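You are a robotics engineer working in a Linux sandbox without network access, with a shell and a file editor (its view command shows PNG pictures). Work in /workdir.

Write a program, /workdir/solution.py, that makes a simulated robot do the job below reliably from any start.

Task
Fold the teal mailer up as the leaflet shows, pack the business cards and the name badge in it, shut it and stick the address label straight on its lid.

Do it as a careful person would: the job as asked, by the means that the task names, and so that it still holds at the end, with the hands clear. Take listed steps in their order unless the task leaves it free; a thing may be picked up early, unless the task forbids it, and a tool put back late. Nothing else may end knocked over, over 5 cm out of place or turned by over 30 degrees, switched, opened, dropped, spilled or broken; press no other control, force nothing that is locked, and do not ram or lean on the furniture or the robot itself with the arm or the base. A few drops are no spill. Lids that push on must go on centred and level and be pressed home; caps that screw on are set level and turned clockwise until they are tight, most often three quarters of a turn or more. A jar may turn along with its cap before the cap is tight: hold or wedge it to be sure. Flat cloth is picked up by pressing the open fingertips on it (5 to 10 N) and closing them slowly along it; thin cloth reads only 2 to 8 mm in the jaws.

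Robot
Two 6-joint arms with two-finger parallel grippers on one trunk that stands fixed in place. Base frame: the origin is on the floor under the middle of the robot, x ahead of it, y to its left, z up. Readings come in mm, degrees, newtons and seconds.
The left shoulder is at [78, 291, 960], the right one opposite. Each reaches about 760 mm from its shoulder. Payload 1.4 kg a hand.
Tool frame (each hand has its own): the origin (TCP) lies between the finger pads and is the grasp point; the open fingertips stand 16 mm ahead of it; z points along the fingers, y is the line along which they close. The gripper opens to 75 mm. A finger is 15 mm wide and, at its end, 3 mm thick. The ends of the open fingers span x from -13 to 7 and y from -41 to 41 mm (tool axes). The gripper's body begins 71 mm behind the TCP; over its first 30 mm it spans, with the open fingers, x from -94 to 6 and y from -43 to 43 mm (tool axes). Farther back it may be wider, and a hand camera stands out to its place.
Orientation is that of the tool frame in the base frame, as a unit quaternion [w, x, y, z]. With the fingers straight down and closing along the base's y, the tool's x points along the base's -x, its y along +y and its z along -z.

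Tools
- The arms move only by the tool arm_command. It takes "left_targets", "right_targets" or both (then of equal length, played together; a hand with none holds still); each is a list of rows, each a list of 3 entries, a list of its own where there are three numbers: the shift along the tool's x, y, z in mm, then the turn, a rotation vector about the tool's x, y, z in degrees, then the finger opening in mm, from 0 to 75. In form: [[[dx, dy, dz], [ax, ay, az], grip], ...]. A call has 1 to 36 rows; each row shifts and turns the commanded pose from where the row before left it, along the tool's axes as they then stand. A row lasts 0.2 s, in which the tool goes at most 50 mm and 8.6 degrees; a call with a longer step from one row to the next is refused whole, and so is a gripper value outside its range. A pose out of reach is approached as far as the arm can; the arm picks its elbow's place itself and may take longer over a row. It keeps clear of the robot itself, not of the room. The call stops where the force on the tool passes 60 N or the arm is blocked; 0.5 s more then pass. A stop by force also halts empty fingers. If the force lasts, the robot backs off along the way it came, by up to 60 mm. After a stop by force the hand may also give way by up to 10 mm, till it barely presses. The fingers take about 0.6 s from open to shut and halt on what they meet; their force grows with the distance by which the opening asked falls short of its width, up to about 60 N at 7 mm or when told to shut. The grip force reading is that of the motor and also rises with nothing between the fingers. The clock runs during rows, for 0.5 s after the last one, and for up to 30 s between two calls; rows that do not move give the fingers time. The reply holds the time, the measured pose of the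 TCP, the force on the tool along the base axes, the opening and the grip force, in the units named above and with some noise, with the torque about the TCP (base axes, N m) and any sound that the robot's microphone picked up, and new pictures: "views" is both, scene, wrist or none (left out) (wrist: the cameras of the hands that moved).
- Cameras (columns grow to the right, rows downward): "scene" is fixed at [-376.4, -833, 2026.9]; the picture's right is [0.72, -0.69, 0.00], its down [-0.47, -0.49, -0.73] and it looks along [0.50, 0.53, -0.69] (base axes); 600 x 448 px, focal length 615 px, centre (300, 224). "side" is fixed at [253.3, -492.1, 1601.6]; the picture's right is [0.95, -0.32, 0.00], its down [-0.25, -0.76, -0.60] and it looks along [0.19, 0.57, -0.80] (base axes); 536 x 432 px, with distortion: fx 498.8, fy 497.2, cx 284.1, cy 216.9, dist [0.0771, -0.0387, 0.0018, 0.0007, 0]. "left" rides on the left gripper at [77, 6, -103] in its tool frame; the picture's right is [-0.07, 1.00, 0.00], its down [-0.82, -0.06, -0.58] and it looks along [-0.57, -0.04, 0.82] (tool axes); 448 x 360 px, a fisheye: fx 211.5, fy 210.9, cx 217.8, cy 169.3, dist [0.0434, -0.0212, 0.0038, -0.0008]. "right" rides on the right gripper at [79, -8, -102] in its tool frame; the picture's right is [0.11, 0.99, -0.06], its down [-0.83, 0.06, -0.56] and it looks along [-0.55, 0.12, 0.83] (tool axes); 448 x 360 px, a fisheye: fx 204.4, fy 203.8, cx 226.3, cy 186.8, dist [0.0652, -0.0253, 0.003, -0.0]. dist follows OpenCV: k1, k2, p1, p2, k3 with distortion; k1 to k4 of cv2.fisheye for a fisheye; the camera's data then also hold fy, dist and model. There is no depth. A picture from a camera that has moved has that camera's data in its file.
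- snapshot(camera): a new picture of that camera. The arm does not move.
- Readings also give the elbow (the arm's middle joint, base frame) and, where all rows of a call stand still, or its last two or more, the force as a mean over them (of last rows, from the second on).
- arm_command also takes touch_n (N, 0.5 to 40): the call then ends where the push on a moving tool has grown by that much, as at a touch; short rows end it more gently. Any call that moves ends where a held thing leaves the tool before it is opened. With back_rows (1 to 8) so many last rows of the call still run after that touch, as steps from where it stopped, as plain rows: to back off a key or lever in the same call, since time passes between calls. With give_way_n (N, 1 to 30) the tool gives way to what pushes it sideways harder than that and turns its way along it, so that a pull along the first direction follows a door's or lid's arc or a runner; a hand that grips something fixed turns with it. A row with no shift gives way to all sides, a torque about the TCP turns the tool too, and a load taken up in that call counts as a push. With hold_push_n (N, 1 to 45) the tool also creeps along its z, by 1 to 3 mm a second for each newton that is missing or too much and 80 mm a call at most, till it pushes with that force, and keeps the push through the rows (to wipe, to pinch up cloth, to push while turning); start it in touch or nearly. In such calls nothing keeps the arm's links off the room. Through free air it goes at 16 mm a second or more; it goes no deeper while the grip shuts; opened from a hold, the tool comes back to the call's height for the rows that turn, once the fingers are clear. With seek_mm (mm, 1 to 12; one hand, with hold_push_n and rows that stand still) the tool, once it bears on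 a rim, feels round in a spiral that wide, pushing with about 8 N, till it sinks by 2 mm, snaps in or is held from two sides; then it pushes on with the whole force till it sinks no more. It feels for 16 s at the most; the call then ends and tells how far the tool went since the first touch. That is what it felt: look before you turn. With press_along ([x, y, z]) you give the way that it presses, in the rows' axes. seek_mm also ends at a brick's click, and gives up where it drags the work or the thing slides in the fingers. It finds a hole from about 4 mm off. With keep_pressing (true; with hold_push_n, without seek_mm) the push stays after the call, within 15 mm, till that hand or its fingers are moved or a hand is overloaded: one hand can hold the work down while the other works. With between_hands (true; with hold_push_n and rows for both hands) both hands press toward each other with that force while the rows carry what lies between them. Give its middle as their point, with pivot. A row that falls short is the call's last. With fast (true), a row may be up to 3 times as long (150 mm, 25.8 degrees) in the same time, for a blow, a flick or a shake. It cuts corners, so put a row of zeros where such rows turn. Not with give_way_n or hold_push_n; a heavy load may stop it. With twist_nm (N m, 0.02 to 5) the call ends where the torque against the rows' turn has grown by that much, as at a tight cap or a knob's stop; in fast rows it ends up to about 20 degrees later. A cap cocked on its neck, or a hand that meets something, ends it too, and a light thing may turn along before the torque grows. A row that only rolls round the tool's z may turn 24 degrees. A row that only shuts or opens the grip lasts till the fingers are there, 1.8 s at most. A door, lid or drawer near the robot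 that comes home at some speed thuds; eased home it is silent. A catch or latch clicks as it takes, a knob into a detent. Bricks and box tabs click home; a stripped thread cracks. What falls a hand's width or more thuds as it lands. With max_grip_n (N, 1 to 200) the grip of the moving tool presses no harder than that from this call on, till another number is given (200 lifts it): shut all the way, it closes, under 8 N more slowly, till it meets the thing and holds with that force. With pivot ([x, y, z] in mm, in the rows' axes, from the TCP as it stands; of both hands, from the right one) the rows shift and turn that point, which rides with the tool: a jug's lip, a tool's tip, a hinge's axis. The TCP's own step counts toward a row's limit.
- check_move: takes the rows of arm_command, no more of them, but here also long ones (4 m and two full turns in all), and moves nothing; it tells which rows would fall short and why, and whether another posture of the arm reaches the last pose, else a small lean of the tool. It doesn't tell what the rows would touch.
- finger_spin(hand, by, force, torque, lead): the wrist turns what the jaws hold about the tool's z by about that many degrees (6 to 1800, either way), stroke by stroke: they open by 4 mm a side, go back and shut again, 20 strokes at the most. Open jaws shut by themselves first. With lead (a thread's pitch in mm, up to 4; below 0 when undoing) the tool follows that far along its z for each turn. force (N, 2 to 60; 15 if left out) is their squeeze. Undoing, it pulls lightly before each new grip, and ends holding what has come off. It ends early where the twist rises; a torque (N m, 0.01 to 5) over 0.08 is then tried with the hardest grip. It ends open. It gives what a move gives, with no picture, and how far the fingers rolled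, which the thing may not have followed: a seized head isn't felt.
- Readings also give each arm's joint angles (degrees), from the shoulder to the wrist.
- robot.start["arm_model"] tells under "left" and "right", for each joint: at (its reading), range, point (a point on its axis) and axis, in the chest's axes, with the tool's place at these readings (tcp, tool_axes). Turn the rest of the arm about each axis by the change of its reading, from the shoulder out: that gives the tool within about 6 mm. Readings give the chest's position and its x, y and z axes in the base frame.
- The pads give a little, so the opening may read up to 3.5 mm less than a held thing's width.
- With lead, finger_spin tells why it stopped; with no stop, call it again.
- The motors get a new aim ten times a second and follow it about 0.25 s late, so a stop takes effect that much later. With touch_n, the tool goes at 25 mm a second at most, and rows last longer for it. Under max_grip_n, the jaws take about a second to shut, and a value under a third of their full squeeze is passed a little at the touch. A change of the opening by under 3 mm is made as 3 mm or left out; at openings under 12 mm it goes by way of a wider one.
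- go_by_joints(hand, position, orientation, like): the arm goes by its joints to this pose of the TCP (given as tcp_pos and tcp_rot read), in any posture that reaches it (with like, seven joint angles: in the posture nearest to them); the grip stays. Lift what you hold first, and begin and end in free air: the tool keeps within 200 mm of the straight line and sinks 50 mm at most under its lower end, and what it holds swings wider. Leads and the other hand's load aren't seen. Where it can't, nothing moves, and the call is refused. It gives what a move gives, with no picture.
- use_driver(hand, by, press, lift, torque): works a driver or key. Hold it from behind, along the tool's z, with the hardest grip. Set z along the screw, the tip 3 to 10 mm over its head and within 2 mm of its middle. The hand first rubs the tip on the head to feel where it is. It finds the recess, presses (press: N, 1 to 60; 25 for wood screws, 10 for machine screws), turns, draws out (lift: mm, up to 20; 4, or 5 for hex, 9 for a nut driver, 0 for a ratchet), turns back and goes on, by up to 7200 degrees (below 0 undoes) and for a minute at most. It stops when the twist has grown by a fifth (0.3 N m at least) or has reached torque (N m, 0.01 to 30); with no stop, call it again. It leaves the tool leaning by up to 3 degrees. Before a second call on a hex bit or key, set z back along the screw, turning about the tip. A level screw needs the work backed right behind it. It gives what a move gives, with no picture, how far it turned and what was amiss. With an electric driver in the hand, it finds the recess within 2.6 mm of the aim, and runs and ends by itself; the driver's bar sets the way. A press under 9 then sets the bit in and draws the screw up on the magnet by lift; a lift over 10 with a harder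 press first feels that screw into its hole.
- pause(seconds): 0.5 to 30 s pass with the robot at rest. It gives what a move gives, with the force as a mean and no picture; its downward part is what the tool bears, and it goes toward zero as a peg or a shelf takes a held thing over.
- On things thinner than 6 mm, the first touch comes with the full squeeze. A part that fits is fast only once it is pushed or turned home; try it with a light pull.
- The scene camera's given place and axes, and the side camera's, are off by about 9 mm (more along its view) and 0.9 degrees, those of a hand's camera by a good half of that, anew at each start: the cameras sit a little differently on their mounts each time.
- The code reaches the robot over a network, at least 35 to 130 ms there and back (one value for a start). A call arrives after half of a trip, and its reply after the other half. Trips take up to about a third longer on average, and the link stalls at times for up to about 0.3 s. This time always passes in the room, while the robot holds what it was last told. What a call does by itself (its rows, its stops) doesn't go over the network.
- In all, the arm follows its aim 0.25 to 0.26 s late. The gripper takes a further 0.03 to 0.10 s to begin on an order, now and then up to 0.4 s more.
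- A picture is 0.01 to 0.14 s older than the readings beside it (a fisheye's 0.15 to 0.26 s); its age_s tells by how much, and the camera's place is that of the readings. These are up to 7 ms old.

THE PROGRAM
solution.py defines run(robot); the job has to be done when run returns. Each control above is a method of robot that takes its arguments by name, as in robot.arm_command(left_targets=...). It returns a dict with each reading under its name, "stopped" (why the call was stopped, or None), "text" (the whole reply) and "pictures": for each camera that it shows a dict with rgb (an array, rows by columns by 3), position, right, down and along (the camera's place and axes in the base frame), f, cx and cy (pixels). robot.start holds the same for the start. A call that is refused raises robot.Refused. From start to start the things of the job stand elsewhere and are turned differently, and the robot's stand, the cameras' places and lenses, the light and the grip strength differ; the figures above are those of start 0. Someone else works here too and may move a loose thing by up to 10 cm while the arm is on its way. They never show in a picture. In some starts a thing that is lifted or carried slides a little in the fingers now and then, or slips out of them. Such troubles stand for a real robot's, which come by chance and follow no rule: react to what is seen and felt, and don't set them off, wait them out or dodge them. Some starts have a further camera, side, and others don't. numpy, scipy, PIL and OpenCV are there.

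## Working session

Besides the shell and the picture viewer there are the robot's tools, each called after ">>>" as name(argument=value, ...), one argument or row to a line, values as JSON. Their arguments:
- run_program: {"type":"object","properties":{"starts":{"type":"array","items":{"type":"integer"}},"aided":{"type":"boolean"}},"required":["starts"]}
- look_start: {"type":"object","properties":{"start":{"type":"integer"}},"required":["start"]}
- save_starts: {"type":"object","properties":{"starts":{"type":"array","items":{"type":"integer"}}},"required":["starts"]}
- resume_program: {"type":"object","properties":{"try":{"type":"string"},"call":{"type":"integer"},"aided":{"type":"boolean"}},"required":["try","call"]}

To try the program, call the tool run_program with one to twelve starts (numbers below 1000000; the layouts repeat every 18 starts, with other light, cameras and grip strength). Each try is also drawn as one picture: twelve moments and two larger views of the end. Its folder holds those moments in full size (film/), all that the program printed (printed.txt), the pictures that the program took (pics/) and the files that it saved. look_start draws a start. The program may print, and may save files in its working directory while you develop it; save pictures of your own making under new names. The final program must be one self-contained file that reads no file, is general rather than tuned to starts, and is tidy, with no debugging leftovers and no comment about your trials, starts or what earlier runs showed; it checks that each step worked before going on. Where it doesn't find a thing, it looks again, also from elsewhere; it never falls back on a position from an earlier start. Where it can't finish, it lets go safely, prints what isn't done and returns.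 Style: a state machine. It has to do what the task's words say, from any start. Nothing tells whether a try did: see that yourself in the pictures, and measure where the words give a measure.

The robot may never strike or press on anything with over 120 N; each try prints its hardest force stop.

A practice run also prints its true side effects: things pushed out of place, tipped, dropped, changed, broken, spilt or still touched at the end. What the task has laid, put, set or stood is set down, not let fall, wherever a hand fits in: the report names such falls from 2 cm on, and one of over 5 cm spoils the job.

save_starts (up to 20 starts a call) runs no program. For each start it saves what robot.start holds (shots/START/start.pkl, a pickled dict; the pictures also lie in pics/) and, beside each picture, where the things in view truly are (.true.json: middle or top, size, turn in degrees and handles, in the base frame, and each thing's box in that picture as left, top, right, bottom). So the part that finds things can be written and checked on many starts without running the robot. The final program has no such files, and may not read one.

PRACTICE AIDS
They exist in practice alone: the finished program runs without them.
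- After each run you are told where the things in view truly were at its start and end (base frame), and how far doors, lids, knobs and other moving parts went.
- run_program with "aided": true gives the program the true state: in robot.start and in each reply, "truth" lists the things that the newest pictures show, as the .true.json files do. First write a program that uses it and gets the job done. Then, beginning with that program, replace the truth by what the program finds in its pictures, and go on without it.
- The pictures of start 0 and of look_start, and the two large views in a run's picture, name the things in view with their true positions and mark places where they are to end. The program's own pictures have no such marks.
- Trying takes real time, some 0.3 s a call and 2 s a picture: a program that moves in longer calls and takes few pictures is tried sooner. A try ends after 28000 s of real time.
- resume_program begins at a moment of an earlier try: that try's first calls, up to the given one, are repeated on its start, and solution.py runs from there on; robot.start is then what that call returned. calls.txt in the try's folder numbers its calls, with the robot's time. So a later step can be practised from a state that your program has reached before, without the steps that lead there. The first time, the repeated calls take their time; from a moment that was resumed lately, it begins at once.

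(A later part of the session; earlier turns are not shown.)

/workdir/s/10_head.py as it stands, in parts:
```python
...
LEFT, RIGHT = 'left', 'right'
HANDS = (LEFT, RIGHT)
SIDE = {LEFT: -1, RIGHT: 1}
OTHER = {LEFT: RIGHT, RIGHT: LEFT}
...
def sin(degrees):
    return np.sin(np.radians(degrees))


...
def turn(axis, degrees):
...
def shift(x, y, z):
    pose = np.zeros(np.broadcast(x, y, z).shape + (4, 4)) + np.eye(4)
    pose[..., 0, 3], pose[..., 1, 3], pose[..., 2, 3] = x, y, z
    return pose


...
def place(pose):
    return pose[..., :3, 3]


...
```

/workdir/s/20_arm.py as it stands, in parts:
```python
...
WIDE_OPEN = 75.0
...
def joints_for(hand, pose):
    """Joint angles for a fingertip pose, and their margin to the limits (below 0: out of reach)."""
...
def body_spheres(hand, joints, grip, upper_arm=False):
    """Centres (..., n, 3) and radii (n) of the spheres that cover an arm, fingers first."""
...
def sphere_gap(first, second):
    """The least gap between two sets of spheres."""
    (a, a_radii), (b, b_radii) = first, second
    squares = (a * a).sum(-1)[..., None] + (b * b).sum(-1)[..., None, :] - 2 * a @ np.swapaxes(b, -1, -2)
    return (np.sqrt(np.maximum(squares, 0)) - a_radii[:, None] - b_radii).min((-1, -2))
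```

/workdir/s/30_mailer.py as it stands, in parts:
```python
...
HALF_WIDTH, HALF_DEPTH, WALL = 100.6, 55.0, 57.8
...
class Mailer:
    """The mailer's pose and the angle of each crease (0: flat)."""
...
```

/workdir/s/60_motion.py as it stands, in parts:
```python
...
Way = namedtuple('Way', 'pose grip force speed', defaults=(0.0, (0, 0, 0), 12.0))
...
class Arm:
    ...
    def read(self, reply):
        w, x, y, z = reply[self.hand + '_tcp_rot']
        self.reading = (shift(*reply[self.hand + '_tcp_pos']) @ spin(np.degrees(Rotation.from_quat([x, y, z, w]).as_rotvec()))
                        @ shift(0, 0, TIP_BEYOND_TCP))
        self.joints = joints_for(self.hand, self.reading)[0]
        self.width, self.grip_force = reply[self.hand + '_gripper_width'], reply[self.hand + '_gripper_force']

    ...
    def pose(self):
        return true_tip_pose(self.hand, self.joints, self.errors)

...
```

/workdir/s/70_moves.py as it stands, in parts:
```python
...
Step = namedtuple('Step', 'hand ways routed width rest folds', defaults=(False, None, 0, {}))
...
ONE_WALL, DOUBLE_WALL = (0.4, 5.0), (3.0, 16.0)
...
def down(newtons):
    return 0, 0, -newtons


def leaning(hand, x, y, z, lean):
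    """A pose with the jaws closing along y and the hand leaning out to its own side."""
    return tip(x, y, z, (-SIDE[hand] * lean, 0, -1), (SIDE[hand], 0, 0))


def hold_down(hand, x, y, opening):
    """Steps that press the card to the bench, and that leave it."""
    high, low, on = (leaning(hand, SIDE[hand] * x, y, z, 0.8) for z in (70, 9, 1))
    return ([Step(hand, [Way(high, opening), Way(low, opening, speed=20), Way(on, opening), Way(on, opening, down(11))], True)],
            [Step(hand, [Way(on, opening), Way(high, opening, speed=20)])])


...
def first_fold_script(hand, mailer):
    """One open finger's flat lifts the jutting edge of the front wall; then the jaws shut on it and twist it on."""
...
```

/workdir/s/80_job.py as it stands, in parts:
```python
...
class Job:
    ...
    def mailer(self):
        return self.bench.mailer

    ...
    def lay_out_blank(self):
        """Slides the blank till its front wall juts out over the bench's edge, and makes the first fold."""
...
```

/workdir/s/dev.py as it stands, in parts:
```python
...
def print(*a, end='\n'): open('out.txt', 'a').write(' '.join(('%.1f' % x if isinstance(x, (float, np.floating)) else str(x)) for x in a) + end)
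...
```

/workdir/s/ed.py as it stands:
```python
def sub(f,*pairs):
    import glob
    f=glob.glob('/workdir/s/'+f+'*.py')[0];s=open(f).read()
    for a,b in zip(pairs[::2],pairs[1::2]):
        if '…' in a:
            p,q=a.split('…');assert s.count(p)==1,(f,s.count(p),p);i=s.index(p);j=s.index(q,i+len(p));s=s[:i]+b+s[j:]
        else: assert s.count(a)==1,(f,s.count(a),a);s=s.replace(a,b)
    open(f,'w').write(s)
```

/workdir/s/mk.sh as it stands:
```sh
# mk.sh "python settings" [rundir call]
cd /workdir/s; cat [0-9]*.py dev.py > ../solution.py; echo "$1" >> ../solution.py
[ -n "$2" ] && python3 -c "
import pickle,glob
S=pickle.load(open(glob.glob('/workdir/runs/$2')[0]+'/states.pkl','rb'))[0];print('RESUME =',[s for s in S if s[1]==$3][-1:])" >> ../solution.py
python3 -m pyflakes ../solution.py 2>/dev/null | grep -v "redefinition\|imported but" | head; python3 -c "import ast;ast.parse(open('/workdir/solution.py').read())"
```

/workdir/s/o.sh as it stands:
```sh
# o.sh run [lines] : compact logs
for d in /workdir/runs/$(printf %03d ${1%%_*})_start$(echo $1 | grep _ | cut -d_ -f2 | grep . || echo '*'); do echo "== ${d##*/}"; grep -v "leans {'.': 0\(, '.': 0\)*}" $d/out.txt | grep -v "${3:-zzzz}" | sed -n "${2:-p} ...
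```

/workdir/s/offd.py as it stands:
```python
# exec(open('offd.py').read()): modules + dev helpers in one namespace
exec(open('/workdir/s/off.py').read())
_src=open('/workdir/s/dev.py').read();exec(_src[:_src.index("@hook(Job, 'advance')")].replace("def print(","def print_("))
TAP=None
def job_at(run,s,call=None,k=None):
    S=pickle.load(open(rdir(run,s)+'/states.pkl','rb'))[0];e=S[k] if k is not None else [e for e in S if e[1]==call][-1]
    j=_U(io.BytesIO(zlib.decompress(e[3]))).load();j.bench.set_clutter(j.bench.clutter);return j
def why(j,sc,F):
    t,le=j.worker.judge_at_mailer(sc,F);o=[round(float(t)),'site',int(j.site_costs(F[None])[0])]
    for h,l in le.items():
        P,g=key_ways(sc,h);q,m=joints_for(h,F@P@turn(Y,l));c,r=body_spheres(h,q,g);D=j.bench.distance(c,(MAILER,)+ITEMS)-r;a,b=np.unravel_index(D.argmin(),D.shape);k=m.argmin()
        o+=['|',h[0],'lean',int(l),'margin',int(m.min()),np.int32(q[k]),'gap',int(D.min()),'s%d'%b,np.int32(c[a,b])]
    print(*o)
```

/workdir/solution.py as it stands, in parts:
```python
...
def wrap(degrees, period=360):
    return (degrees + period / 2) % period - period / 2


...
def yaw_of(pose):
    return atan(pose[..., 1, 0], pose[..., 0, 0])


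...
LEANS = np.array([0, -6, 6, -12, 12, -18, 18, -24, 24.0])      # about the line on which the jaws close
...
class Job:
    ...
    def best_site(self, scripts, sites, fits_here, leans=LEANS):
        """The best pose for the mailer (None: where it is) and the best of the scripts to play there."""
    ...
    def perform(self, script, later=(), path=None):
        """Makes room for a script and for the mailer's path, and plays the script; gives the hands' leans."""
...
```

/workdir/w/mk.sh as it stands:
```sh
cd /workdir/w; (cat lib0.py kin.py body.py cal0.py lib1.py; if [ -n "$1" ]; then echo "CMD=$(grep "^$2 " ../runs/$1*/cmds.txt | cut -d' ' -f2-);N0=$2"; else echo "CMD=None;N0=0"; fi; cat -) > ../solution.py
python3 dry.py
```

```bash
cd /workdir/s && python3 - <<'E'
from ed import sub
sub('70',"def hold_down(hand, x, y, opening):","def hold_down(hand, x, y, opening, push=11):","Way(on, opening, down(11))","Way(on, opening, down(push))",
"hold_down(OTHER[hand], 0, 32, 44)","hold_down(OTHER[hand], 0, 32, 44, 18)","np.interp(a, (10, 45, 78), (2.6, 1.2, 0.8))","np.interp(a, (12, 45, 78), (5.5, 2, 1))")
E
sh mk.sh "USE_TRUTH=True;VERBOSE=1;CHUNK=2;CHUNK_IF='len(script)>3';CAMS=('scene',);LIMIT=1" 066_start5 158
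```

```text
(no output)
```

>>> resume_program(
  try="066_start5",
  call=158,
  aided=true,
)

```text
start 5: the program ran to its end; ended at 289 s after 25 calls; force stops 0; side effects: post box is still touched; picture: runs/068_start5/film.png
truly, at the start (base frame, mm): teal mailer middle [428.0, 38.0, 754.0], turned -95.0 degrees; business cards middle [471.0, -292.0, 762.0], turned 172.0 degrees; teal mailer inside top [432.0, 38.0, 755.0], turned -95.0 degrees; name badge middle [328.0, -326.0, 761.0], turned 157.0 degrees; address label middle [622.0, 307.0, 828.0], turned -91.0 degrees; teal mailer right front ear middle [334.0, -76.0, 754.0], turned to -0.0 degrees (shut 90.0, open 0.0); teal mailer right inner wall middle [410.0, -153.0, 754.0], turned to 0.0 degrees (shut 90.0, open 0.0); teal mailer right wall top middle [413.0, -122.0, 754.0], turned to 0.0 degrees (shut 90.0, open 0.0); teal mailer right outer wall middle [416.0, -91.0, 754.0], turned to 0.0 degrees (shut 90.0, open 0.0); teal mailer front wall middle [345.0, 46.0, 754.0], turned to 0.0 degrees (shut 90.0, open 0.0); teal mailer right back ear middle [498.0, -92.0, 754.0], turned to 0.0 degrees (shut 90.0, open 0.0); teal mailer back wall middle [512.0, 30.0, 754.0], turned to -0.0 degrees (shut 90.0, open 0.0); teal mailer right lid wing middle [585.0, -91.0, 754.0], turned to 0.0 degrees (shut 90.0, open 0.0); teal mailer left front ear middle [358.0, 168.0, 754.0], turned to -0.0 degrees (shut 90.0, open 0.0); teal mailer left inner wall middle [446.0, 229.0, 754.0], turned to 0.0 degrees (shut 90.0, open 0.0); teal mailer lid middle [594.0, 22.0, 754.0], turned to -0.0 degrees (shut 90.0, open 0.0)
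truly, at the end (base frame, mm): teal mailer middle [417.0, 20.0, 754.0], turned -105.0 degrees; business cards middle [471.0, -292.0, 762.0], turned 172.0 degrees; teal mailer inside top [421.0, 19.0, 755.0], turned -105.0 degrees; name badge middle [328.0, -326.0, 761.0], turned 157.0 degrees; address label middle [622.0, 307.0, 828.0], turned -91.0 degrees; teal mailer back wall middle [498.0, -2.0, 754.0], turned to 0.0 degrees (shut 90.0, open 0.0); teal mailer front wall middle [336.0, 41.0, 754.0], turned to 0.7 degrees (shut 90.0, open 0.0); teal mailer left front ear middle [369.0, 160.0, 754.0], turned to 0.0 degrees (shut 90.0, open 0.0); teal mailer right outer wall middle [383.0, -106.0, 754.0], turned to 0.0 degrees (shut 90.0, open 0.0); teal mailer left outer wall middle [451.0, 145.0, 754.0], turned to 0.0 degrees (shut 90.0, open 0.0); teal mailer right back ear middle [465.0, -120.0, 754.0], turned to 0.0 degrees (shut 90.0, open 0.0); teal mailer lid middle [578.0, -23.0, 754.0], turned to -0.0 degrees (shut 90.0, open 0.0); teal mailer left back ear middle [528.0, 117.0, 754.0], turned to 0.0 degrees (shut 90.0, open 0.0); teal mailer left wall top middle [459.0, 176.0, 754.0], turned to 0.0 degrees (shut 90.0, open 0.0); teal mailer right wall top middle [375.0, -136.0, 754.0], turned to 0.0 degrees (shut 90.0, open 0.0); teal mailer right front ear middle [306.0, -77.0, 754.0], turned to 0.0 degrees (shut 90.0, open 0.0)
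truly, parts that move: teal mailer right front ear turns from 90 (shut) to 0 (open) degrees: -0 at the start, -0 to -0 on the way, 0 at the end; teal mailer right inner wall turns from 90 (shut) to 0 (open) degrees: 0 at the start, 0 to 0 on the way, 0 at the end; teal mailer right wall top turns from 90 (shut) to 0 (open) degrees: 0 at the start, 0 to 0 on the way, 0 at the end; teal mailer right outer wall turns from 90 (shut) to 0 (open) degrees: 0 at the start, 0 to 0 on the way, 0 at the end; teal mailer front wall turns from 90 (shut) to 0 (open) degrees: 0 at the start, 0 to 15.3 on the way, 0.7 at the end; teal mailer right back ear turns from 90 (shut) to 0 (open) degrees: 0 at the start, 0 to 0 on the way, 0 at the end; teal mailer back wall turns from 90 (shut) to 0 (open) degrees: -0 at the start, -0 to -0 on the way, 0 at the end; teal mailer right lid wing turns from 90 (shut) to 0 (open) degrees: 0 at the start, 0 to 0 on the way, 0 at the end
```

```bash
cd /workdir/s && sh o.sh 68
```

```text
== 068_start5
#158 t266 lay_out_blank
 site 0 [397.8 22.8 756.2] -101.6 1.8 [1.8 2 ]
 leans {'r': 0, 'l': -6}
 .163 r e0,-2,-1 w44.2 M0,0/0/0 
 .165 r e2,-5,-2 w44.2 M-1,0/0/0 
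 .169 l e1,0,0 w74.9 M-1,0/0/0 
 .171 l e0,12,3 w74.9 M1,7/-1/0 
 .173 l e-1,9,1 w74.9 M1,7/-1/0 fr=15
 .175 l e1,17,8 w51.2 M1,11/-3/0 
 .177 l e0,11,5 w30.1 M1,11/-3/0 
 .179 l e1,2,0 w10.2 M1,11/-3/0 
 .181 l e0,1,0 w0.0 M1,11/-3/0 
 .183 l e0,1,0 w0.0 M1,11/-3/0 
lay_out_blank: the left hand does not hold what it should
#183 t289 lay_out_blank
#183 t289 real 31 cpu 1
```

```bash
cd /workdir/s && python3 - <<'E'
from ed import sub
sub('70','def first_fold_script(hand, mailer):…            + leave + [Step(OTHER','''def first_fold_script(hand, mailer, tilt):
    """One open finger's flat lifts the jutting edge of the front wall; then the jaws shut on it and twist it on."""
    def at(angle, opening=0.0, push=0.0, out=0.0, above=0.0):
        edge = place(shift(SIDE[hand] * 42, -HALF_DEPTH - out, above) @ turn(X, -angle) @ shift(0, -WALL, 0))
        depth = np.interp(angle, (62, 78), (min(WIDE_OPEN * sin(tilt) - 4, 25), 24))
        slope = np.interp(angle + 2 * above, (0, 78, 180), (tilt, 12, -90))
        return Way(shift(*edge) @ turn(X, slope) @ leaning(hand, 0, opening / 2, -depth, 0.35), opening, (0, push, 0), 12 if out else 6)

    hold, leave = hold_down(OTHER[hand], 0, 32, 44, 18)
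    start, rest = np.clip(mailer['front'], 0, 60), 66
    lift = [at(a, np.interp(a, (20, 78), (WIDE_OPEN, 20)), np.interp(a, (12, 45, 78), (4.5, 2, 1))) for a in np.linspace(start, 78, 8)]
    return (hold + [Step(hand, [at(start, lift[0].grip, 0, 7, above) for above in (42, 20, 0)] + lift[:1] + lift
                         + [at(78, 10)] * 2 + [at(78)] * 3, True, ONE_WALL)]
''')
sub('80','first_fold_script(hand, self.mailer) for hand in HANDS','first_fold_script(hand, self.mailer, tilt) for tilt in (30, 26, 22, 19) for hand in HANDS','OVERHANG = 16 ','OVERHANG = 21 ','here.min() > 7','here.min() > 14')
E
cat > x.py <<'E'
exec(open('offd.py').read())
for s in (5,16,13,10):
    j=job_at(65,s,k=1);S=[]
    j.slider.path=lambda s:S.append(s) or 1/0
    try:j.lay_out_blank()
    except ZeroDivisionError: pass
    if s==13:
      for t in (26,22):
        for h in HANDS: why(j,first_fold_script(h,j.mailer,t),S[0])
F=shift(380,0,750)@turn(Z,-90);m=Mailer(np.eye(4))
for l in (0,12,24):
    h=LEFT;sc=first_fold_script(h,m,22);a=sc[0].ways[-1];o=OTHER[h]
    sp=lambda h,w,l=0:body_spheres(h,joints_for(h,F@w.pose@turn(Y,l))[0],w.grip,True)
    print([int(sphere_gap(sp(o,a),sp(h,w,l))) for w in sc[1].ways],[int(sphere_gap(sp(o,w),sp(h,sc[1].ways[-1],l))) for w in sc[2].ways])
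E
python3 x.py
```

```text
    site 0 [390.7   1.6 756.2] -99.75 8.541959686097485 
    site 2 [354.7  23.6 748. ] -94.5 13.69986797306445 
    site 5 [344.2  -2.2 752.7] -87.75 17.701035577708232 
41 site 0 | r lean 0 margin 48 [ 18  10 120  36  53 -69] gap 131 s7 [ 315 -155  915] | l lean 6 margin 21 [ 36  51  78  66  59 -51] gap -1 s22 [191  33 917]
27 site 0 | l lean 0 margin 49 [ 20   6 125  30  54 -61] gap 63 s35 [370 151 806] | r lean -18 margin 16 [ 50  23 158 -45  81 -47] gap 4 s22 [ 204 -126  902]
9 site 0 | r lean 0 margin 48 [ 18  10 120  36  53 -69] gap 131 s7 [ 315 -155  915] | l lean 6 margin 21 [ 36  51  78  66  59 -51] gap 9 s22 [202  33 920]
0 site 0 | l lean 0 margin 49 [ 20   6 125  30  54 -61] gap 63 s35 [370 151 806] | r lean 0 margin 22 [ 34  50  81  65  56 -57] gap 12 s22 [206 -69 919]
    site 3 [350.8  26.6 761.9] -86.0 13.74207314063958 
[7, 19, 28, 22, 22, 17, 13, 15, 16, 16, 15, 13, 18, 18, 21, 21, 21] [21, 19]
[6, 17, 23, 16, 16, 13, 9, 12, 13, 14, 8, 1, 4, 4, 7, 7, 7] [7, 16]
[-10, 14, 20, 13, 13, 9, 7, 10, 5, -3, -13, -23, -18, -18, -13, -13, -13] [-13, 12]
```

```bash
cd /workdir/s && python3 - <<'E'
from ed import sub
sub('70',"def hold_down(hand, x, y, opening, push=11):","def hold_down(hand, x, y, opening, force=(0, 0, -11)):","Way(on, opening, down(push))","Way(on, opening, force)",
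"hold_down(OTHER[hand], 0, 32, 44, 18)","hold_down(OTHER[hand], 0, 40, 52, (0, -2, -18))","SIDE[hand] * 42, -HALF_DEPTH - out","SIDE[hand] * 36, -HALF_DEPTH - out")
sub('80',"def perform(self, script, later=(), path=None):","def perform(self, script, later=(), path=None, leans=LEANS):","script + list(later), frame)[1]","script + list(later), frame, leans)[1]",
"site, choice = self.best_site(scripts, sites, here…\n        if site is None:\n            self.perform(scripts[choice])","""ready = here.min() > 14 or (self.mailer['front'] > 30 and abs(wrap(yaw_of(self.mailer.pose) + 90)) < 40)
        site, choice = self.best_site(scripts, sites, ready, LEANS[:3])""","            self.perform(scripts[choice])","            self.perform(scripts[choice], leans=LEANS[:3])")
E
sh mk.sh "USE_TRUTH=True;VERBOSE=1;CHUNK=2;CHUNK_IF='len(script)>3';CAMS=('scene',);LIMIT=1
_f=first_fold_script;first_fold_script=lambda h,m,t:_f(h,m,20)" 066_start5 158; sed -i 's/here.min() > 14/here.min() > 7/' ../solution.py
```

```text
(no output)
```

>>> resume_program(
  try="066_start5",
  call=158,
  aided=true,
)

```text
start 5: the program ran to its end; ended at 334 s after 52 calls; force stops 0; side effects: none; picture: runs/069_start5/film.png
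truly, at the start (base frame, mm): teal mailer middle [428.0, 38.0, 754.0], turned -95.0 degrees; business cards middle [471.0, -292.0, 762.0], turned 172.0 degrees; teal mailer inside top [432.0, 38.0, 755.0], turned -95.0 degrees; name badge middle [328.0, -326.0, 761.0], turned 157.0 degrees; address label middle [622.0, 307.0, 828.0], turned -91.0 degrees; teal mailer right front ear middle [334.0, -76.0, 754.0], turned to -0.0 degrees (shut 90.0, open 0.0); teal mailer right inner wall middle [410.0, -153.0, 754.0], turned to 0.0 degrees (shut 90.0, open 0.0); teal mailer right wall top middle [413.0, -122.0, 754.0], turned to 0.0 degrees (shut 90.0, open 0.0); teal mailer right outer wall middle [416.0, -91.0, 754.0], turned to 0.0 degrees (shut 90.0, open 0.0); teal mailer front wall middle [345.0, 46.0, 754.0], turned to 0.0 degrees (shut 90.0, open 0.0); teal mailer right back ear middle [498.0, -92.0, 754.0], turned to 0.0 degrees (shut 90.0, open 0.0); teal mailer back wall middle [512.0, 30.0, 754.0], turned to -0.0 degrees (shut 90.0, open 0.0); teal mailer right lid wing middle [585.0, -91.0, 754.0], turned to 0.0 degrees (shut 90.0, open 0.0); teal mailer left front ear middle [358.0, 168.0, 754.0], turned to -0.0 degrees (shut 90.0, open 0.0); teal mailer left inner wall middle [446.0, 229.0, 754.0], turned to 0.0 degrees (shut 90.0, open 0.0); teal mailer lid middle [594.0, 22.0, 754.0], turned to -0.0 degrees (shut 90.0, open 0.0)
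truly, at the end (base frame, mm): teal mailer middle [409.0, 24.0, 754.0], turned -102.0 degrees; business cards middle [471.0, -292.0, 762.0], turned 172.0 degrees; teal mailer inside top [413.0, 23.0, 755.0], turned -102.0 degrees; name badge middle [328.0, -326.0, 761.0], turned 157.0 degrees; address label middle [622.0, 307.0, 828.0], turned -91.0 degrees; teal mailer left back ear middle [515.0, 127.0, 754.0], turned to 0.1 degrees (shut 90.0, open 0.0); teal mailer right lid wing middle [551.0, -123.0, 754.0], turned to 0.1 degrees (shut 90.0, open 0.0); teal mailer right back ear middle [465.0, -113.0, 754.0], turned to 0.1 degrees (shut 90.0, open 0.0); teal mailer left outer wall middle [436.0, 151.0, 754.0], turned to 0.2 degrees (shut 90.0, open 0.0); teal mailer left wall top middle [443.0, 182.0, 754.0], turned to 0.0 degrees (shut 90.0, open 0.0); teal mailer left lid wing middle [598.0, 101.0, 754.0], turned to 0.0 degrees (shut 90.0, open 0.0); teal mailer back wall middle [492.0, 6.0, 754.0], turned to -0.0 degrees (shut 90.0, open 0.0); teal mailer lid middle [573.0, -11.0, 754.0], turned to 0.0 degrees (shut 90.0, open 0.0); teal mailer left inner wall middle [449.0, 212.0, 754.0], turned to -0.0 degrees (shut 90.0, open 0.0); teal mailer left front ear middle [372.0, 157.0, 780.0], turned to 0.0 degrees (shut 90.0, open 0.0); teal mailer right outer wall middle [383.0, -104.0, 754.0], turned to 0.1 degrees (shut 90.0, open 0.0)
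truly, parts that move: teal mailer right front ear turns from 90 (shut) to 0 (open) degrees: -0 at the start, -0 to -0 on the way, 0 at the end; teal mailer right inner wall turns from 90 (shut) to 0 (open) degrees: 0 at the start, 0 to 0 on the way, -0 at the end; teal mailer right wall top turns from 90 (shut) to 0 (open) degrees: 0 at the start, 0 to 0 on the way, -0 at the end; teal mailer right outer wall turns from 90 (shut) to 0 (open) degrees: 0 at the start, 0 to 0.1 on the way, 0.1 at the end; teal mailer front wall turns from 90 (shut) to 0 (open) degrees: 0 at the start, 0 to 121.1 on the way, 71.3 at the end; teal mailer right back ear turns from 90 (shut) to 0 (open) degrees: 0 at the start, 0 to 0.1 on the way, 0.1 at the end; teal mailer back wall turns from 90 (shut) to 0 (open) degrees: -0 at the start, -0 to 0.2 on the way, -0 at the end; teal mailer right lid wing turns from 90 (shut) to 0 (open) degrees: 0 at the start, 0 to 0.1 on the way, 0.1 at the end
```

```bash
cd /workdir/s && sh o.sh 69
```

```text
== 069_start5
#158 t266 lay_out_blank
 site 1 [397.8 22.8 756.2] -101.6 2.0 [ 6.5 2 10.5 6 14.5 10 18.5 14 ]
 .162 l e0,0,0 w51.8 M0,0/0/0 
 .164 l e-1,-5,-2 w51.8 M2,1/1/0 
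 .169 r e-1,-1,0 w74.9 M2,1/1/0 
 .171 r e0,4,2 w74.9 M2,1/1/0 
 .173 r e0,4,0 w74.9 M2,1/1/0 fr=8
 .175 r e2,1,-4 w62.1 M2,2/1/0 fr=25
 .177 r e3,-3,-6 w41.6 M2,4/2/0 fr=42
 .179 r e3,-12,-5 w20.8 M2,5/2/0 fr=57
 .181 r e2,-11,-3 w9.9 M2,5/2/0 fr=59
 .183 r e-2,0,4 w1.9 M1,1/0/0 fr=77
 .185 r e-2,0,4 w1.9 M1,1/0/0 fr=77
 .187 l e-1,0,0 w51.8 M1,2/0/0 fr=77
 .189 l e-1,-2,-1 w43.8 M1,2/0/0 fr=77
 .191 r e-5,3,4 w1.9 M-3,3/1/0 fr=87
 .193 r e-4,2,4 w1.9 M-2,1/1/0 fr=109
 .195 r e-4,0,4 w1.9 M-3,-2/1/0 fr=121
 .198 r e-4,-1,4 w1.9 M-1,-3/1/0 fr=107
 .200 r e-5,1,4 w1.9 M-2,2/0/0 fr=77
 .202 r e-5,1,4 w25.9 M-2,2/0/0 fr=71
 .204 r e-5,1,4 w25.9 M-2,2/0/0 fr=71
 .206 r e0,0,0 w25.9 M-2,2/0/0 fr=71
 T 401,24,756/-102 fr=71
#210 t334 lay_out_blank
#210 t334 real 81 cpu 2
```

```bash
cd /workdir/s && python3 - <<'E'
from ed import sub
sub('70',"(0, -2, -18))","(0, -2.5, -22))","(4.5, 2, 1))","(6, 3.5, 2.3))","FIRST_PEAK = 122 ","FIRST_PEAK = 118 ","[at(78, 10)] * 2","[at(78, 10, 2)] * 2")
E
sh mk.sh "USE_TRUTH=True;VERBOSE=('shut','stick_label');PATIENCE=7"
```

```text
(no output)
```

>>> run_program(
  starts=[5,16,13,10],
  aided=true,
)

```text
start 5: the program ran to its end; ended at 692 s after 335 calls; force stops 0; side effects: none; picture: runs/070_start5/film.png
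truly, at the start (base frame, mm): teal mailer middle [428.0, 38.0, 754.0], turned -95.0 degrees; business cards middle [471.0, -292.0, 762.0], turned 172.0 degrees; teal mailer inside top [432.0, 38.0, 755.0], turned -95.0 degrees; name badge middle [328.0, -326.0, 761.0], turned 157.0 degrees; address label middle [622.0, 307.0, 828.0], turned -91.0 degrees; teal mailer right front ear middle [334.0, -76.0, 754.0], turned to -0.0 degrees (shut 90.0, open 0.0); teal mailer right inner wall middle [410.0, -153.0, 754.0], turned to 0.0 degrees (shut 90.0, open 0.0); teal mailer right wall top middle [413.0, -122.0, 754.0], turned to 0.0 degrees (shut 90.0, open 0.0); teal mailer right outer wall middle [416.0, -91.0, 754.0], turned to 0.0 degrees (shut 90.0, open 0.0); teal mailer front wall middle [345.0, 46.0, 754.0], turned to 0.0 degrees (shut 90.0, open 0.0); teal mailer right back ear middle [498.0, -92.0, 754.0], turned to 0.0 degrees (shut 90.0, open 0.0); teal mailer back wall middle [512.0, 30.0, 754.0], turned to -0.0 degrees (shut 90.0, open 0.0); teal mailer right lid wing middle [585.0, -91.0, 754.0], turned to 0.0 degrees (shut 90.0, open 0.0); teal mailer left front ear middle [358.0, 168.0, 754.0], turned to -0.0 degrees (shut 90.0, open 0.0); teal mailer left inner wall middle [446.0, 229.0, 754.0], turned to 0.0 degrees (shut 90.0, open 0.0); teal mailer lid middle [594.0, 22.0, 754.0], turned to -0.0 degrees (shut 90.0, open 0.0)
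truly, at the end (base frame, mm): teal mailer middle [398.0, 23.0, 754.0], turned -78.0 degrees; business cards middle [471.0, -292.0, 762.0], turned 172.0 degrees; teal mailer inside top [402.0, 24.0, 755.0], turned -78.0 degrees; name badge middle [328.0, -326.0, 761.0], turned 157.0 degrees; address label middle [622.0, 307.0, 828.0], turned -91.0 degrees; teal mailer left back ear middle [454.0, 160.0, 754.0], turned to 0.6 degrees (shut 90.0, open 0.0); teal mailer left lid wing middle [540.0, 170.0, 754.0], turned to 1.1 degrees (shut 90.0, open 0.0); teal mailer left outer wall middle [371.0, 150.0, 754.0], turned to 0.0 degrees (shut 90.0, open 0.0); teal mailer back wall middle [481.0, 41.0, 754.0], turned to -0.0 degrees (shut 90.0, open 0.0); teal mailer left wall top middle [365.0, 181.0, 754.0], turned to 0.5 degrees (shut 90.0, open 0.0); teal mailer lid middle [562.0, 58.0, 754.0], turned to 0.0 degrees (shut 90.0, open 0.0); teal mailer left inner wall middle [359.0, 211.0, 754.0], turned to 0.4 degrees (shut 90.0, open 0.0); teal mailer left front ear middle [309.0, 130.0, 779.0], turned to 0.0 degrees (shut 90.0, open 0.0); teal mailer right front ear middle [360.0, -110.0, 779.0], turned to 0.0 degrees (shut 90.0, open 0.0); teal mailer right back ear middle [504.0, -80.0, 754.0], turned to 0.0 degrees (shut 90.0, open 0.0); teal mailer right outer wall middle [425.0, -104.0, 754.0], turned to 0.0 degrees (shut 90.0, open 0.0)
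truly, parts that move: teal mailer right front ear turns from 90 (shut) to 0 (open) degrees: -0 at the start, -0 to -0 on the way, 0 at the end; teal mailer right inner wall turns from 90 (shut) to 0 (open) degrees: 0 at the start, 0 to 0 on the way, 0 at the end; teal mailer right wall top turns from 90 (shut) to 0 (open) degrees: 0 at the start, 0 to 0 on the way, 0 at the end; teal mailer right outer wall turns from 90 (shut) to 0 (open) degrees: 0 at the start, 0 to 0.1 on the way, 0 at the end; teal mailer front wall turns from 90 (shut) to 0 (open) degrees: 0 at the start, 0 to 115.6 on the way, 67.9 at the end; teal mailer right back ear turns from 90 (shut) to 0 (open) degrees: 0 at the start, 0 to 0.1 on the way, 0 at the end; teal mailer back wall turns from 90 (shut) to 0 (open) degrees: -0 at the start, -0.1 to 1.4 on the way, -0 at the end; teal mailer right lid wing turns from 90 (shut) to 0 (open) degrees: 0 at the start, -0.6 to 5.9 on the way, 0.5 at the end

start 16: the program ran to its end; ended at 998 s after 434 calls; force stops 0; side effects: post box right inner is still touched; picture: runs/070_start16/film.png
truly, at the start (base frame, mm): teal mailer middle [382.0, -102.0, 749.0], turned -94.0 degrees; business cards middle [408.0, -388.0, 757.0], turned -72.0 degrees; teal mailer inside top [386.0, -102.0, 750.0], turned -94.0 degrees; name badge middle [514.0, -302.0, 756.0], turned -98.0 degrees; address label middle [452.0, 235.0, 823.0], turned -63.0 degrees; teal mailer left front ear middle [309.0, 27.0, 749.0], turned to -0.0 degrees (shut 90.0, open 0.0); teal mailer right wall top middle [370.0, -262.0, 749.0], turned to 0.0 degrees (shut 90.0, open 0.0); teal mailer right inner wall middle [368.0, -293.0, 749.0], turned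 to 0.0 degrees (shut 90.0, open 0.0); teal mailer right front ear middle [291.0, -218.0, 749.0], turned to -0.0 degrees (shut 90.0, open 0.0); teal mailer right outer wall middle [373.0, -231.0, 749.0], turned to 0.0 degrees (shut 90.0, open 0.0); teal mailer front wall middle [299.0, -95.0, 749.0], turned to 0.0 degrees (shut 90.0, open 0.0); teal mailer left outer wall middle [392.0, 28.0, 749.0], turned to 0.0 degrees (shut 90.0, open 0.0); teal mailer left wall top middle [394.0, 59.0, 749.0], turned to 0.0 degrees (shut 90.0, open 0.0); teal mailer right back ear middle [456.0, -230.0, 749.0], turned to 0.0 degrees (shut 90.0, open 0.0); teal mailer left inner wall middle [397.0, 90.0, 749.0], turned to 0.0 degrees (shut 90.0, open 0.0); teal mailer left back ear middle [474.0, 14.0, 749.0], turned to 0.0 degrees (shut 90.0, open 0.0)
truly, at the end (base frame, mm): teal mailer middle [431.0, 34.0, 749.0], turned -78.0 degrees; business cards middle [538.0, -433.0, 757.0], turned -14.0 degrees; teal mailer inside top [435.0, 35.0, 750.0], turned -78.0 degrees; name badge middle [341.0, -416.0, 756.0], turned 158.0 degrees; address label middle [452.0, 235.0, 823.0], turned -63.0 degrees; teal mailer right inner wall middle [451.0, -60.0, 806.0], turned to 80.3 degrees (shut 90.0, open 0.0); teal mailer right wall top middle [457.0, -88.0, 804.0], turned to 34.8 degrees (shut 90.0, open 0.0); teal mailer right outer wall middle [455.0, -77.0, 775.0], turned to 64.7 degrees (shut 90.0, open 0.0); teal mailer right front ear middle [420.0, -68.0, 777.0], turned to 92.8 degrees (shut 90.0, open 0.0); teal mailer right back ear middle [485.0, -41.0, 778.0], turned to 123.8 degrees (shut 90.0, open 0.0); teal mailer right lid wing middle [510.0, -66.0, 862.0], turned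 to 1.7 degrees (shut 90.0, open 0.0); teal mailer lid middle [486.0, 46.0, 861.0], turned to 6.6 degrees (shut 90.0, open 0.0); teal mailer front wall middle [376.0, 22.0, 778.0], turned to 87.9 degrees (shut 90.0, open 0.0); teal mailer back wall middle [486.0, 46.0, 778.0], turned to 85.9 degrees (shut 90.0, open 0.0); teal mailer left front ear middle [378.0, 125.0, 777.0], turned to 85.4 degrees (shut 90.0, open 0.0); teal mailer left lid wing middle [461.0, 157.0, 862.0], turned to 1.2 degrees (shut 90.0, open 0.0)
truly, parts that move: teal mailer left front ear turns from 90 (shut) to 0 (open) degrees: -0 at the start, -4 to 144.6 on the way, 85.4 at the end; teal mailer right wall top turns from 90 (shut) to 0 (open) degrees: 0 at the start, -0.3 to 59.4 on the way, 34.8 at the end; teal mailer right inner wall turns from 90 (shut) to 0 (open) degrees: 0 at the start, 0 to 127.7 on the way, 80.3 at the end; teal mailer right front ear turns from 90 (shut) to 0 (open) degrees: -0 at the start, -4 to 158 on the way, 92.8 at the end; teal mailer right outer wall turns from 90 (shut) to 0 (open) degrees: 0 at the start, -0.1 to 90.4 on the way, 64.7 at the end; teal mailer front wall turns from 90 (shut) to 0 (open) degrees: 0 at the start, 0 to 141.1 on the way, 87.9 at the end; teal mailer left outer wall turns from 90 (shut) to 0 (open) degrees: 0 at the start, 0 to 6.5 on the way, 0.2 at the end; teal mailer left wall top turns from 90 (shut) to 0 (open) degrees: 0 at the start, 0 to 3 on the way, 0.8 at the end

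start 13: the program ran to its end; ended at 421 s after 244 calls; force stops 0; side effects: none; picture: runs/070_start13/film.png
truly, at the start (base frame, mm): teal mailer middle [425.0, 39.0, 751.0], turned 134.0 degrees; business cards middle [621.0, -413.0, 759.0], turned 14.0 degrees; teal mailer inside top [422.0, 36.0, 752.0], turned 134.0 degrees; name badge middle [422.0, -337.0, 758.0], turned -51.0 degrees; address label middle [456.0, 261.0, 825.0], turned -99.0 degrees; name slat middle [386.0, -547.0, 766.0], turned -88.0 degrees; name slat middle [420.0, -529.0, 766.0], turned -88.0 degrees; name slat middle [456.0, -544.0, 766.0], turned -88.0 degrees; teal mailer right inner wall middle [292.0, 178.0, 751.0], turned to 0.0 degrees (shut 90.0, open 0.0); label feeder middle [500.0, 254.0, 788.0], turned -99.0 degrees; slat holder middle [474.0, -543.0, 757.0], turned -88.0 degrees; name slat middle [491.0, -543.0, 766.0], turned -88.0 degrees; teal mailer right front ear middle [400.0, 185.0, 751.0], turned to -0.0 degrees (shut 90.0, open 0.0); teal mailer right wall top middle [314.0, 156.0, 751.0], turned to 0.0 degrees (shut 90.0, open 0.0); teal mailer right outer wall middle [335.0, 133.0, 751.0], turned to 0.0 degrees (shut 90.0, open 0.0); name slat middle [527.0, -541.0, 766.0], turned -88.0 degrees
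truly, at the end (base frame, mm): teal mailer middle [472.0, -18.0, 751.0], turned -124.0 degrees; business cards middle [621.0, -413.0, 759.0], turned 14.0 degrees; teal mailer inside top [475.0, -20.0, 752.0], turned -124.0 degrees; name badge middle [483.0, -395.0, 758.0], turned -12.0 degrees; address label middle [456.0, 261.0, 825.0], turned -99.0 degrees; teal mailer right front ear middle [335.0, -74.0, 751.0], turned to 0.2 degrees (shut 90.0, open 0.0); teal mailer right wall top middle [382.0, -152.0, 751.0], turned to -0.0 degrees (shut 90.0, open 0.0); teal mailer right outer wall middle [399.0, -126.0, 751.0], turned to 0.0 degrees (shut 90.0, open 0.0); teal mailer right inner wall middle [365.0, -177.0, 751.0], turned to 0.0 degrees (shut 90.0, open 0.0); teal mailer right back ear middle [472.0, -166.0, 751.0], turned to 0.0 degrees (shut 90.0, open 0.0); teal mailer front wall middle [403.0, 29.0, 751.0], turned to -0.0 degrees (shut 90.0, open 0.0); teal mailer back wall middle [542.0, -65.0, 751.0], turned to 0.0 degrees (shut 90.0, open 0.0); teal mailer left front ear middle [472.0, 130.0, 751.0], turned to 0.1 degrees (shut 90.0, open 0.0); teal mailer right lid wing middle [548.0, -207.0, 751.0], turned to 0.2 degrees (shut 90.0, open 0.0); teal mailer left outer wall middle [545.0, 90.0, 751.0], turned to 0.0 degrees (shut 90.0, open 0.0); teal mailer left wall top middle [562.0, 116.0, 751.0], turned to -0.0 degrees (shut 90.0, open 0.0)
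truly, parts that move: teal mailer right inner wall turns from 90 (shut) to 0 (open) degrees: 0 at the start, -0.1 to 0 on the way, 0 at the end; teal mailer right front ear turns from 90 (shut) to 0 (open) degrees: -0 at the start, -0.1 to 0.2 on the way, 0.2 at the end; teal mailer right wall top turns from 90 (shut) to 0 (open) degrees: 0 at the start, 0 to 0.3 on the way, -0 at the end; teal mailer right outer wall turns from 90 (shut) to 0 (open) degrees: 0 at the start, -0.1 to 0 on the way, 0 at the end; teal mailer left lid wing turns from 90 (shut) to 0 (open) degrees: 0 at the start, 0 to 0.1 on the way, 0.1 at the end; teal mailer tuck flap turns from 90 (shut) to 0 (open) degrees: -0 at the start, -0 to 0.1 on the way, 0 at the end; teal mailer front wall turns from 90 (shut) to 0 (open) degrees: 0 at the start, -0.2 to 0.1 on the way, -0 at the end; teal mailer right back ear turns from 90 (shut) to 0 (open) degrees: 0 at the start, 0 to 0 on the way, 0 at the end

start 10: the program ran to its end; ended at 718 s after 342 calls; force stops 0; side effects: none; picture: runs/070_start10/film.png
truly, at the start (base frame, mm): teal mailer middle [409.0, 124.0, 760.0], turned -37.0 degrees; business cards middle [565.0, -170.0, 769.0], turned 87.0 degrees; teal mailer inside top [411.0, 127.0, 761.0], turned -37.0 degrees; name badge middle [459.0, -226.0, 767.0], turned -128.0 degrees; address label middle [327.0, 411.0, 835.0], turned -78.0 degrees; teal mailer front wall middle [359.0, 56.0, 760.0], turned to 0.0 degrees (shut 90.0, open 0.0); teal mailer left front ear middle [262.0, 130.0, 760.0], turned to -0.0 degrees (shut 90.0, open 0.0); teal mailer left outer wall middle [305.0, 201.0, 760.0], turned to 0.0 degrees (shut 90.0, open 0.0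); teal mailer left wall top middle [279.0, 220.0, 760.0], turned to 0.0 degrees (shut 90.0, open 0.0); teal mailer left inner wall middle [255.0, 238.0, 760.0], turned to 0.0 degrees (shut 90.0, open 0.0); teal mailer left back ear middle [360.0, 263.0, 760.0], turned to 0.0 degrees (shut 90.0, open 0.0); teal mailer right front ear middle [458.0, -16.0, 760.0], turned to -0.0 degrees (shut 90.0, open 0.0); teal mailer back wall middle [459.0, 191.0, 760.0], turned to -0.0 degrees (shut 90.0, open 0.0); teal mailer left lid wing middle [418.0, 327.0, 760.0], turned to 0.0 degrees (shut 90.0, open 0.0); teal mailer right outer wall middle [513.0, 46.0, 760.0], turned to 0.0 degrees (shut 90.0, open 0.0); teal mailer lid middle [508.0, 258.0, 760.0], turned to -0.0 degrees (shut 90.0, open 0.0)
truly, at the end (base frame, mm): teal mailer middle [346.0, 30.0, 760.0], turned -82.0 degrees; business cards middle [344.0, -295.0, 769.0], turned 1.0 degrees; teal mailer inside top [350.0, 31.0, 761.0], turned -82.0 degrees; name badge middle [459.0, -226.0, 767.0], turned -128.0 degrees; address label middle [327.0, 411.0, 835.0], turned -78.0 degrees; teal mailer left back ear middle [412.0, 163.0, 761.0], turned to 0.5 degrees (shut 90.0, open 0.0); teal mailer right back ear middle [444.0, -80.0, 761.0], turned to 0.4 degrees (shut 90.0, open 0.0); teal mailer left lid wing middle [498.0, 166.0, 761.0], turned to 1.3 degrees (shut 90.0, open 0.0); teal mailer back wall middle [430.0, 41.0, 760.0], turned to -0.0 degrees (shut 90.0, open 0.0); teal mailer right outer wall middle [363.0, -99.0, 760.0], turned to 0.1 degrees (shut 90.0, open 0.0); teal mailer left outer wall middle [329.0, 159.0, 761.0], turned to 0.3 degrees (shut 90.0, open 0.0); teal mailer right front ear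 middle [298.0, -100.0, 786.0], turned to 0.2 degrees (shut 90.0, open 0.0); teal mailer right lid wing middle [528.0, -61.0, 761.0], turned to 0.8 degrees (shut 90.0, open 0.0); teal mailer right wall top middle [367.0, -130.0, 761.0], turned to 0.5 degrees (shut 90.0, open 0.0); teal mailer lid middle [512.0, 52.0, 760.0], turned to -0.0 degrees (shut 90.0, open 0.0); teal mailer left wall top middle [325.0, 190.0, 761.0], turned to 0.4 degrees (shut 90.0, open 0.0)
truly, parts that move: teal mailer front wall turns from 90 (shut) to 0 (open) degrees: 0 at the start, 0 to 116.8 on the way, 68.5 at the end; teal mailer left front ear turns from 90 (shut) to 0 (open) degrees: -0 at the start, -0 to -0 on the way, 0 at the end; teal mailer left outer wall turns from 90 (shut) to 0 (open) degrees: 0 at the start, 0 to 1.6 on the way, 0.3 at the end; teal mailer left wall top turns from 90 (shut) to 0 (open) degrees: 0 at the start, 0 to 0.4 on the way, 0.4 at the end; teal mailer left inner wall turns from 90 (shut) to 0 (open) degrees: 0 at the start, 0 to 0.2 on the way, 0.2 at the end; teal mailer left back ear turns from 90 (shut) to 0 (open) degrees: 0 at the start, 0 to 0.6 on the way, 0.5 at the end; teal mailer right front ear turns from 90 (shut) to 0 (open) degrees: -0 at the start, -0 to 0.2 on the way, 0.2 at the end; teal mailer back wall turns from 90 (shut) to 0 (open) degrees: -0 at the start, -0.2 to 1.5 on the way, -0 at the end
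```

```bash
cd /workdir/s && sh o.sh 70_5 '6,28p'; sh o.sh 70_10 '12,36p' 'easiest'; sh o.sh 70_13 '3,22p' easiest; sh o.sh 70_16 '10,$p' easiest
```

```text
== 070_start5
#159 t268 lay_out_blank
 site 0 [390.8 1.2 756.3] -101.3 0.0 [ 0 2 4 6 8 10 12 14]
 T 391,5,756/-101 fr=68
#174 t318 lay_out_blank
#174 t318 lift_lid
 site 0 [390.6 4.6 756.3] -101.0 0.0 [0 3.8]
 T 390,12,756/-96 
#195 t368 lift_lid
 site 0 [390.2 12.3 756.3] -96.3 0.0 [ 0 22.6]
 T 389,20,756/-91 
#216 t415 lift_lid
 site 0 [389.1 20 756.3] -91.1 0.0 [ 0 105.7]
 T 385,28,756/-86 
#238 t466 lift_lid
 site 0 [385.2 27.8 756.3] -85.7 0.0 [ 0 101.1]
 T 384,37,756/-81 
#261 t519 lift_lid
 site 0 [395 0 756.3] -90.0 6.0 
 T 394,0,756/-90 
 T 393,9,756/-86 
#291 t587 lift_lid
 site 0 [392.7 9.4 756.3] -85.7 0.0 [ 0 83.8]
 T 390,16,756/-81 
== 070_start10
 T 348,27,762/-90 
#203 t385 lift_lid
 site 0 [348.4 27.3 761.9] -90.1 0.0 [0 2]
 aside business cards [ 350 -290 778.8] 13.4 36.1
 T 349,32,762/-86 
#238 t466 lift_lid
 site 1 [348.7 32.5 761.9] -85.8 2.0 [10.4 2 ]
 T 348,24,762/-90 
#258 t515 lift_lid
 site 0 [347.7 24.1 761.9] -90.4 0.0 [0 2]
 T 346,30,762/-86 
#279 t566 lift_lid
 site 1 [346.2 30 761.9] -85.8 2.0 [6.3 2 ]
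 T 351,23,762/-91 
#299 t615 lift_lid
 site 0 [350.7 22.9 761.9] -90.9 0.0 [0 2]
 T 349,28,762/-87 
#321 t667 lift_lid
 site 0 [349.1 28 761.9] -86.5 0.0 [0 2]
 T 348,32,762/-82 
Not finished: stopped at the step "lift_lid".
#342 t718 real 571 cpu 36
== 070_start13
#144 t227 lay_out_blank
 site 5 [344.2 -2.2 752.9] -87.8 17.7 
 T 451,17,753/143 
#157 t268 lay_out_blank
 site 5 [344.2 -2.2 752.9] -87.8 17.7 
 T 422,-28,753/174 
#173 t293 lay_out_blank
 site 5 [344.2 -2.2 752.9] -87.8 17.7 
 aside name badge [ 485 -395 767.8] 0.4 43.3
 T 432,9,753/-137 
#205 t355 lay_out_blank
 site 4 [347.7 -92.1 752.9] -87.8 17.4 
 T 461,-7,753/-128 
#222 t381 lay_out_blank
 site 4 [347.7 -92.1 752.9] -87.8 17.2 
 !#223 right hand out of reach, approached as far as the arm can: row 9 (row 9: the arm would meet the other arm; sho
lay_out_blank: a pose was out of reach
#223 t384 lay_out_blank
 T 461,-7,753/-128 
 site 4 [347.7 -92.1 752.9] -87.8 17.2 
== 070_start16
 T 356,29,748/-95 fr=68
#203 t376 lay_out_blank
#203 t376 lift_lid
 site 0 [355.7 28.5 747.9] -94.6 0.0 [ 0 49.4]
 !#215 the left forearm leant on something, up to 4 N: 
 T 350,36,748/-94 ba=34
#222 t425 lift_lid
#222 t425 fold_back
 site 1 [365 -48 747.9] -106.0 10.2 [68.3 49.8]
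 T 365,-46,748/-105 
 T 364,-46,748/-105 ba=84 LID=10
#244 t498 fold_back
#244 t498 fold_front
 site 0 [364.4 -46 747.9] -105.3 0.0 [ 0 21.2]
 T 365,-46,748/-105 fr=84
#257 t538 fold_front
#257 t538 fold_ears
 site 0 [ 395 -120 747.9] -106.0 9.7 [78]
 T 395,-119,748/-105 
 leans {'r': 0, 'l': -6}
 T 394,-119,748/-105 ba=78 lfe=86 lbe=92
#286 t625 fold_ears
 site 0 [395 0 747.9] -82.0 6.5 [127.8]
 T 394,-1,748/-82 
 T 396,1,748/-81 rfe=94 rbe=87
#314 t710 fold_ears
#314 t710 fold_sides
 site 0 [395.8 1.2 747.9] -80.7 0.0 [0]
 !#322 stop row 36 (right hand): the held thing left the tool
 T 393,4,748/-82 ba=82 rfe=90 ro=52 rt=31 ri=72
#341 t768 fold_sides
 site 0 [393.4 3.9 747.9] -82.2 1.8 [1.8]
 leans {'l': 0, 'r': -6}
fold_sides: the right hand does not hold what it should
#354 t800 fold_sides
 T 403,11,748/-83 
 site 0 [403 10.6 747.9] -82.7 1.8 [1.8]
 leans {'l': 0, 'r': -6}
fold_sides: the right hand does not hold what it should
#369 t838 fold_sides
 T 413,13,748/-82 rfe=94
 site 0 [413.3 12.7 747.9] -82.3 1.8 [1.8]
 leans {'l': 0, 'r': -6}
fold_sides: the right hand does not hold what it should
#386 t879 fold_sides
 T 422,20,748/-83 
 site 0 [422 20.2 747.9] -82.8 1.8 [1.8]
 leans {'l': 0, 'r': -6}
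fold_sides: the right hand does not hold what it should
#402 t920 fold_sides
 T 427,27,748/-81 
 site 0 [426.8 26.6 747.9] -80.6 1.8 [1.8]
 leans {'l': 0, 'r': -6}
fold_sides: the right hand does not hold what it should
#419 t958 fold_sides
 T 431,33,748/-79 
 site 0 [430.6 32.5 747.9] -78.8 1.8 [1.8]
 leans {'l': 0, 'r': -6}
fold_sides: the right hand does not hold what it should
Not finished: stopped at the step "fold_sides".
#434 t998 real 992 cpu 44
```

```bash
cd /workdir/s && cat sh.py; sh mk.sh "USE_TRUTH=True;VERBOSE=1;CAMS=('scene','own','other');LIMIT=1" 070_start5 174
```

```text
# sh.py run start cam scale cols crop calls...
from off import *
run,s,cam,sc,cols,crop=sys.argv[1:7];L=getlog(int(run),int(s));C=[]
for a in sys.argv[7:]: C+=list(range(*map(int,a.split(':')))) if ':' in a else [int(a)]
ims=[]
for e in L:
    for c,p in e[3].get('pictures',{}).items():
        if e[0] in C and (c==cam or cam=='hand' and c in HANDS):
            im=p['rgb']
            if crop[0]=='@':
                *xyz,r=map(float,crop[1:].split(','));v=View(p,1);u=v.project(np.array(xyz));r*=p['f']/norm(place(v.pose)-xyz);im=cv2.resize(cv2.getRectSubPix(np.ascontiguousarray(im),(int(2*r),int(1.6*r)),tuple(u)),(200,160),interpolation=cv2.INTER_CUBIC)
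            elif crop!='-': x0,y0,x1,y1=map(int,crop.split(','));im=im[y0:y1,x0:x1]
            im=np.uint8(255*(im/max(np.percentile(im,99.5),1)).clip(0,1)**.7)
            im=cv2.resize(im,None,fx=float(sc),fy=float(sc),interpolation=cv2.INTER_CUBIC);cv2.putText(im,str(e[0]),(2,12),0,.45,(255,255,0));ims.append(im)
tile(ims,int(cols))
```

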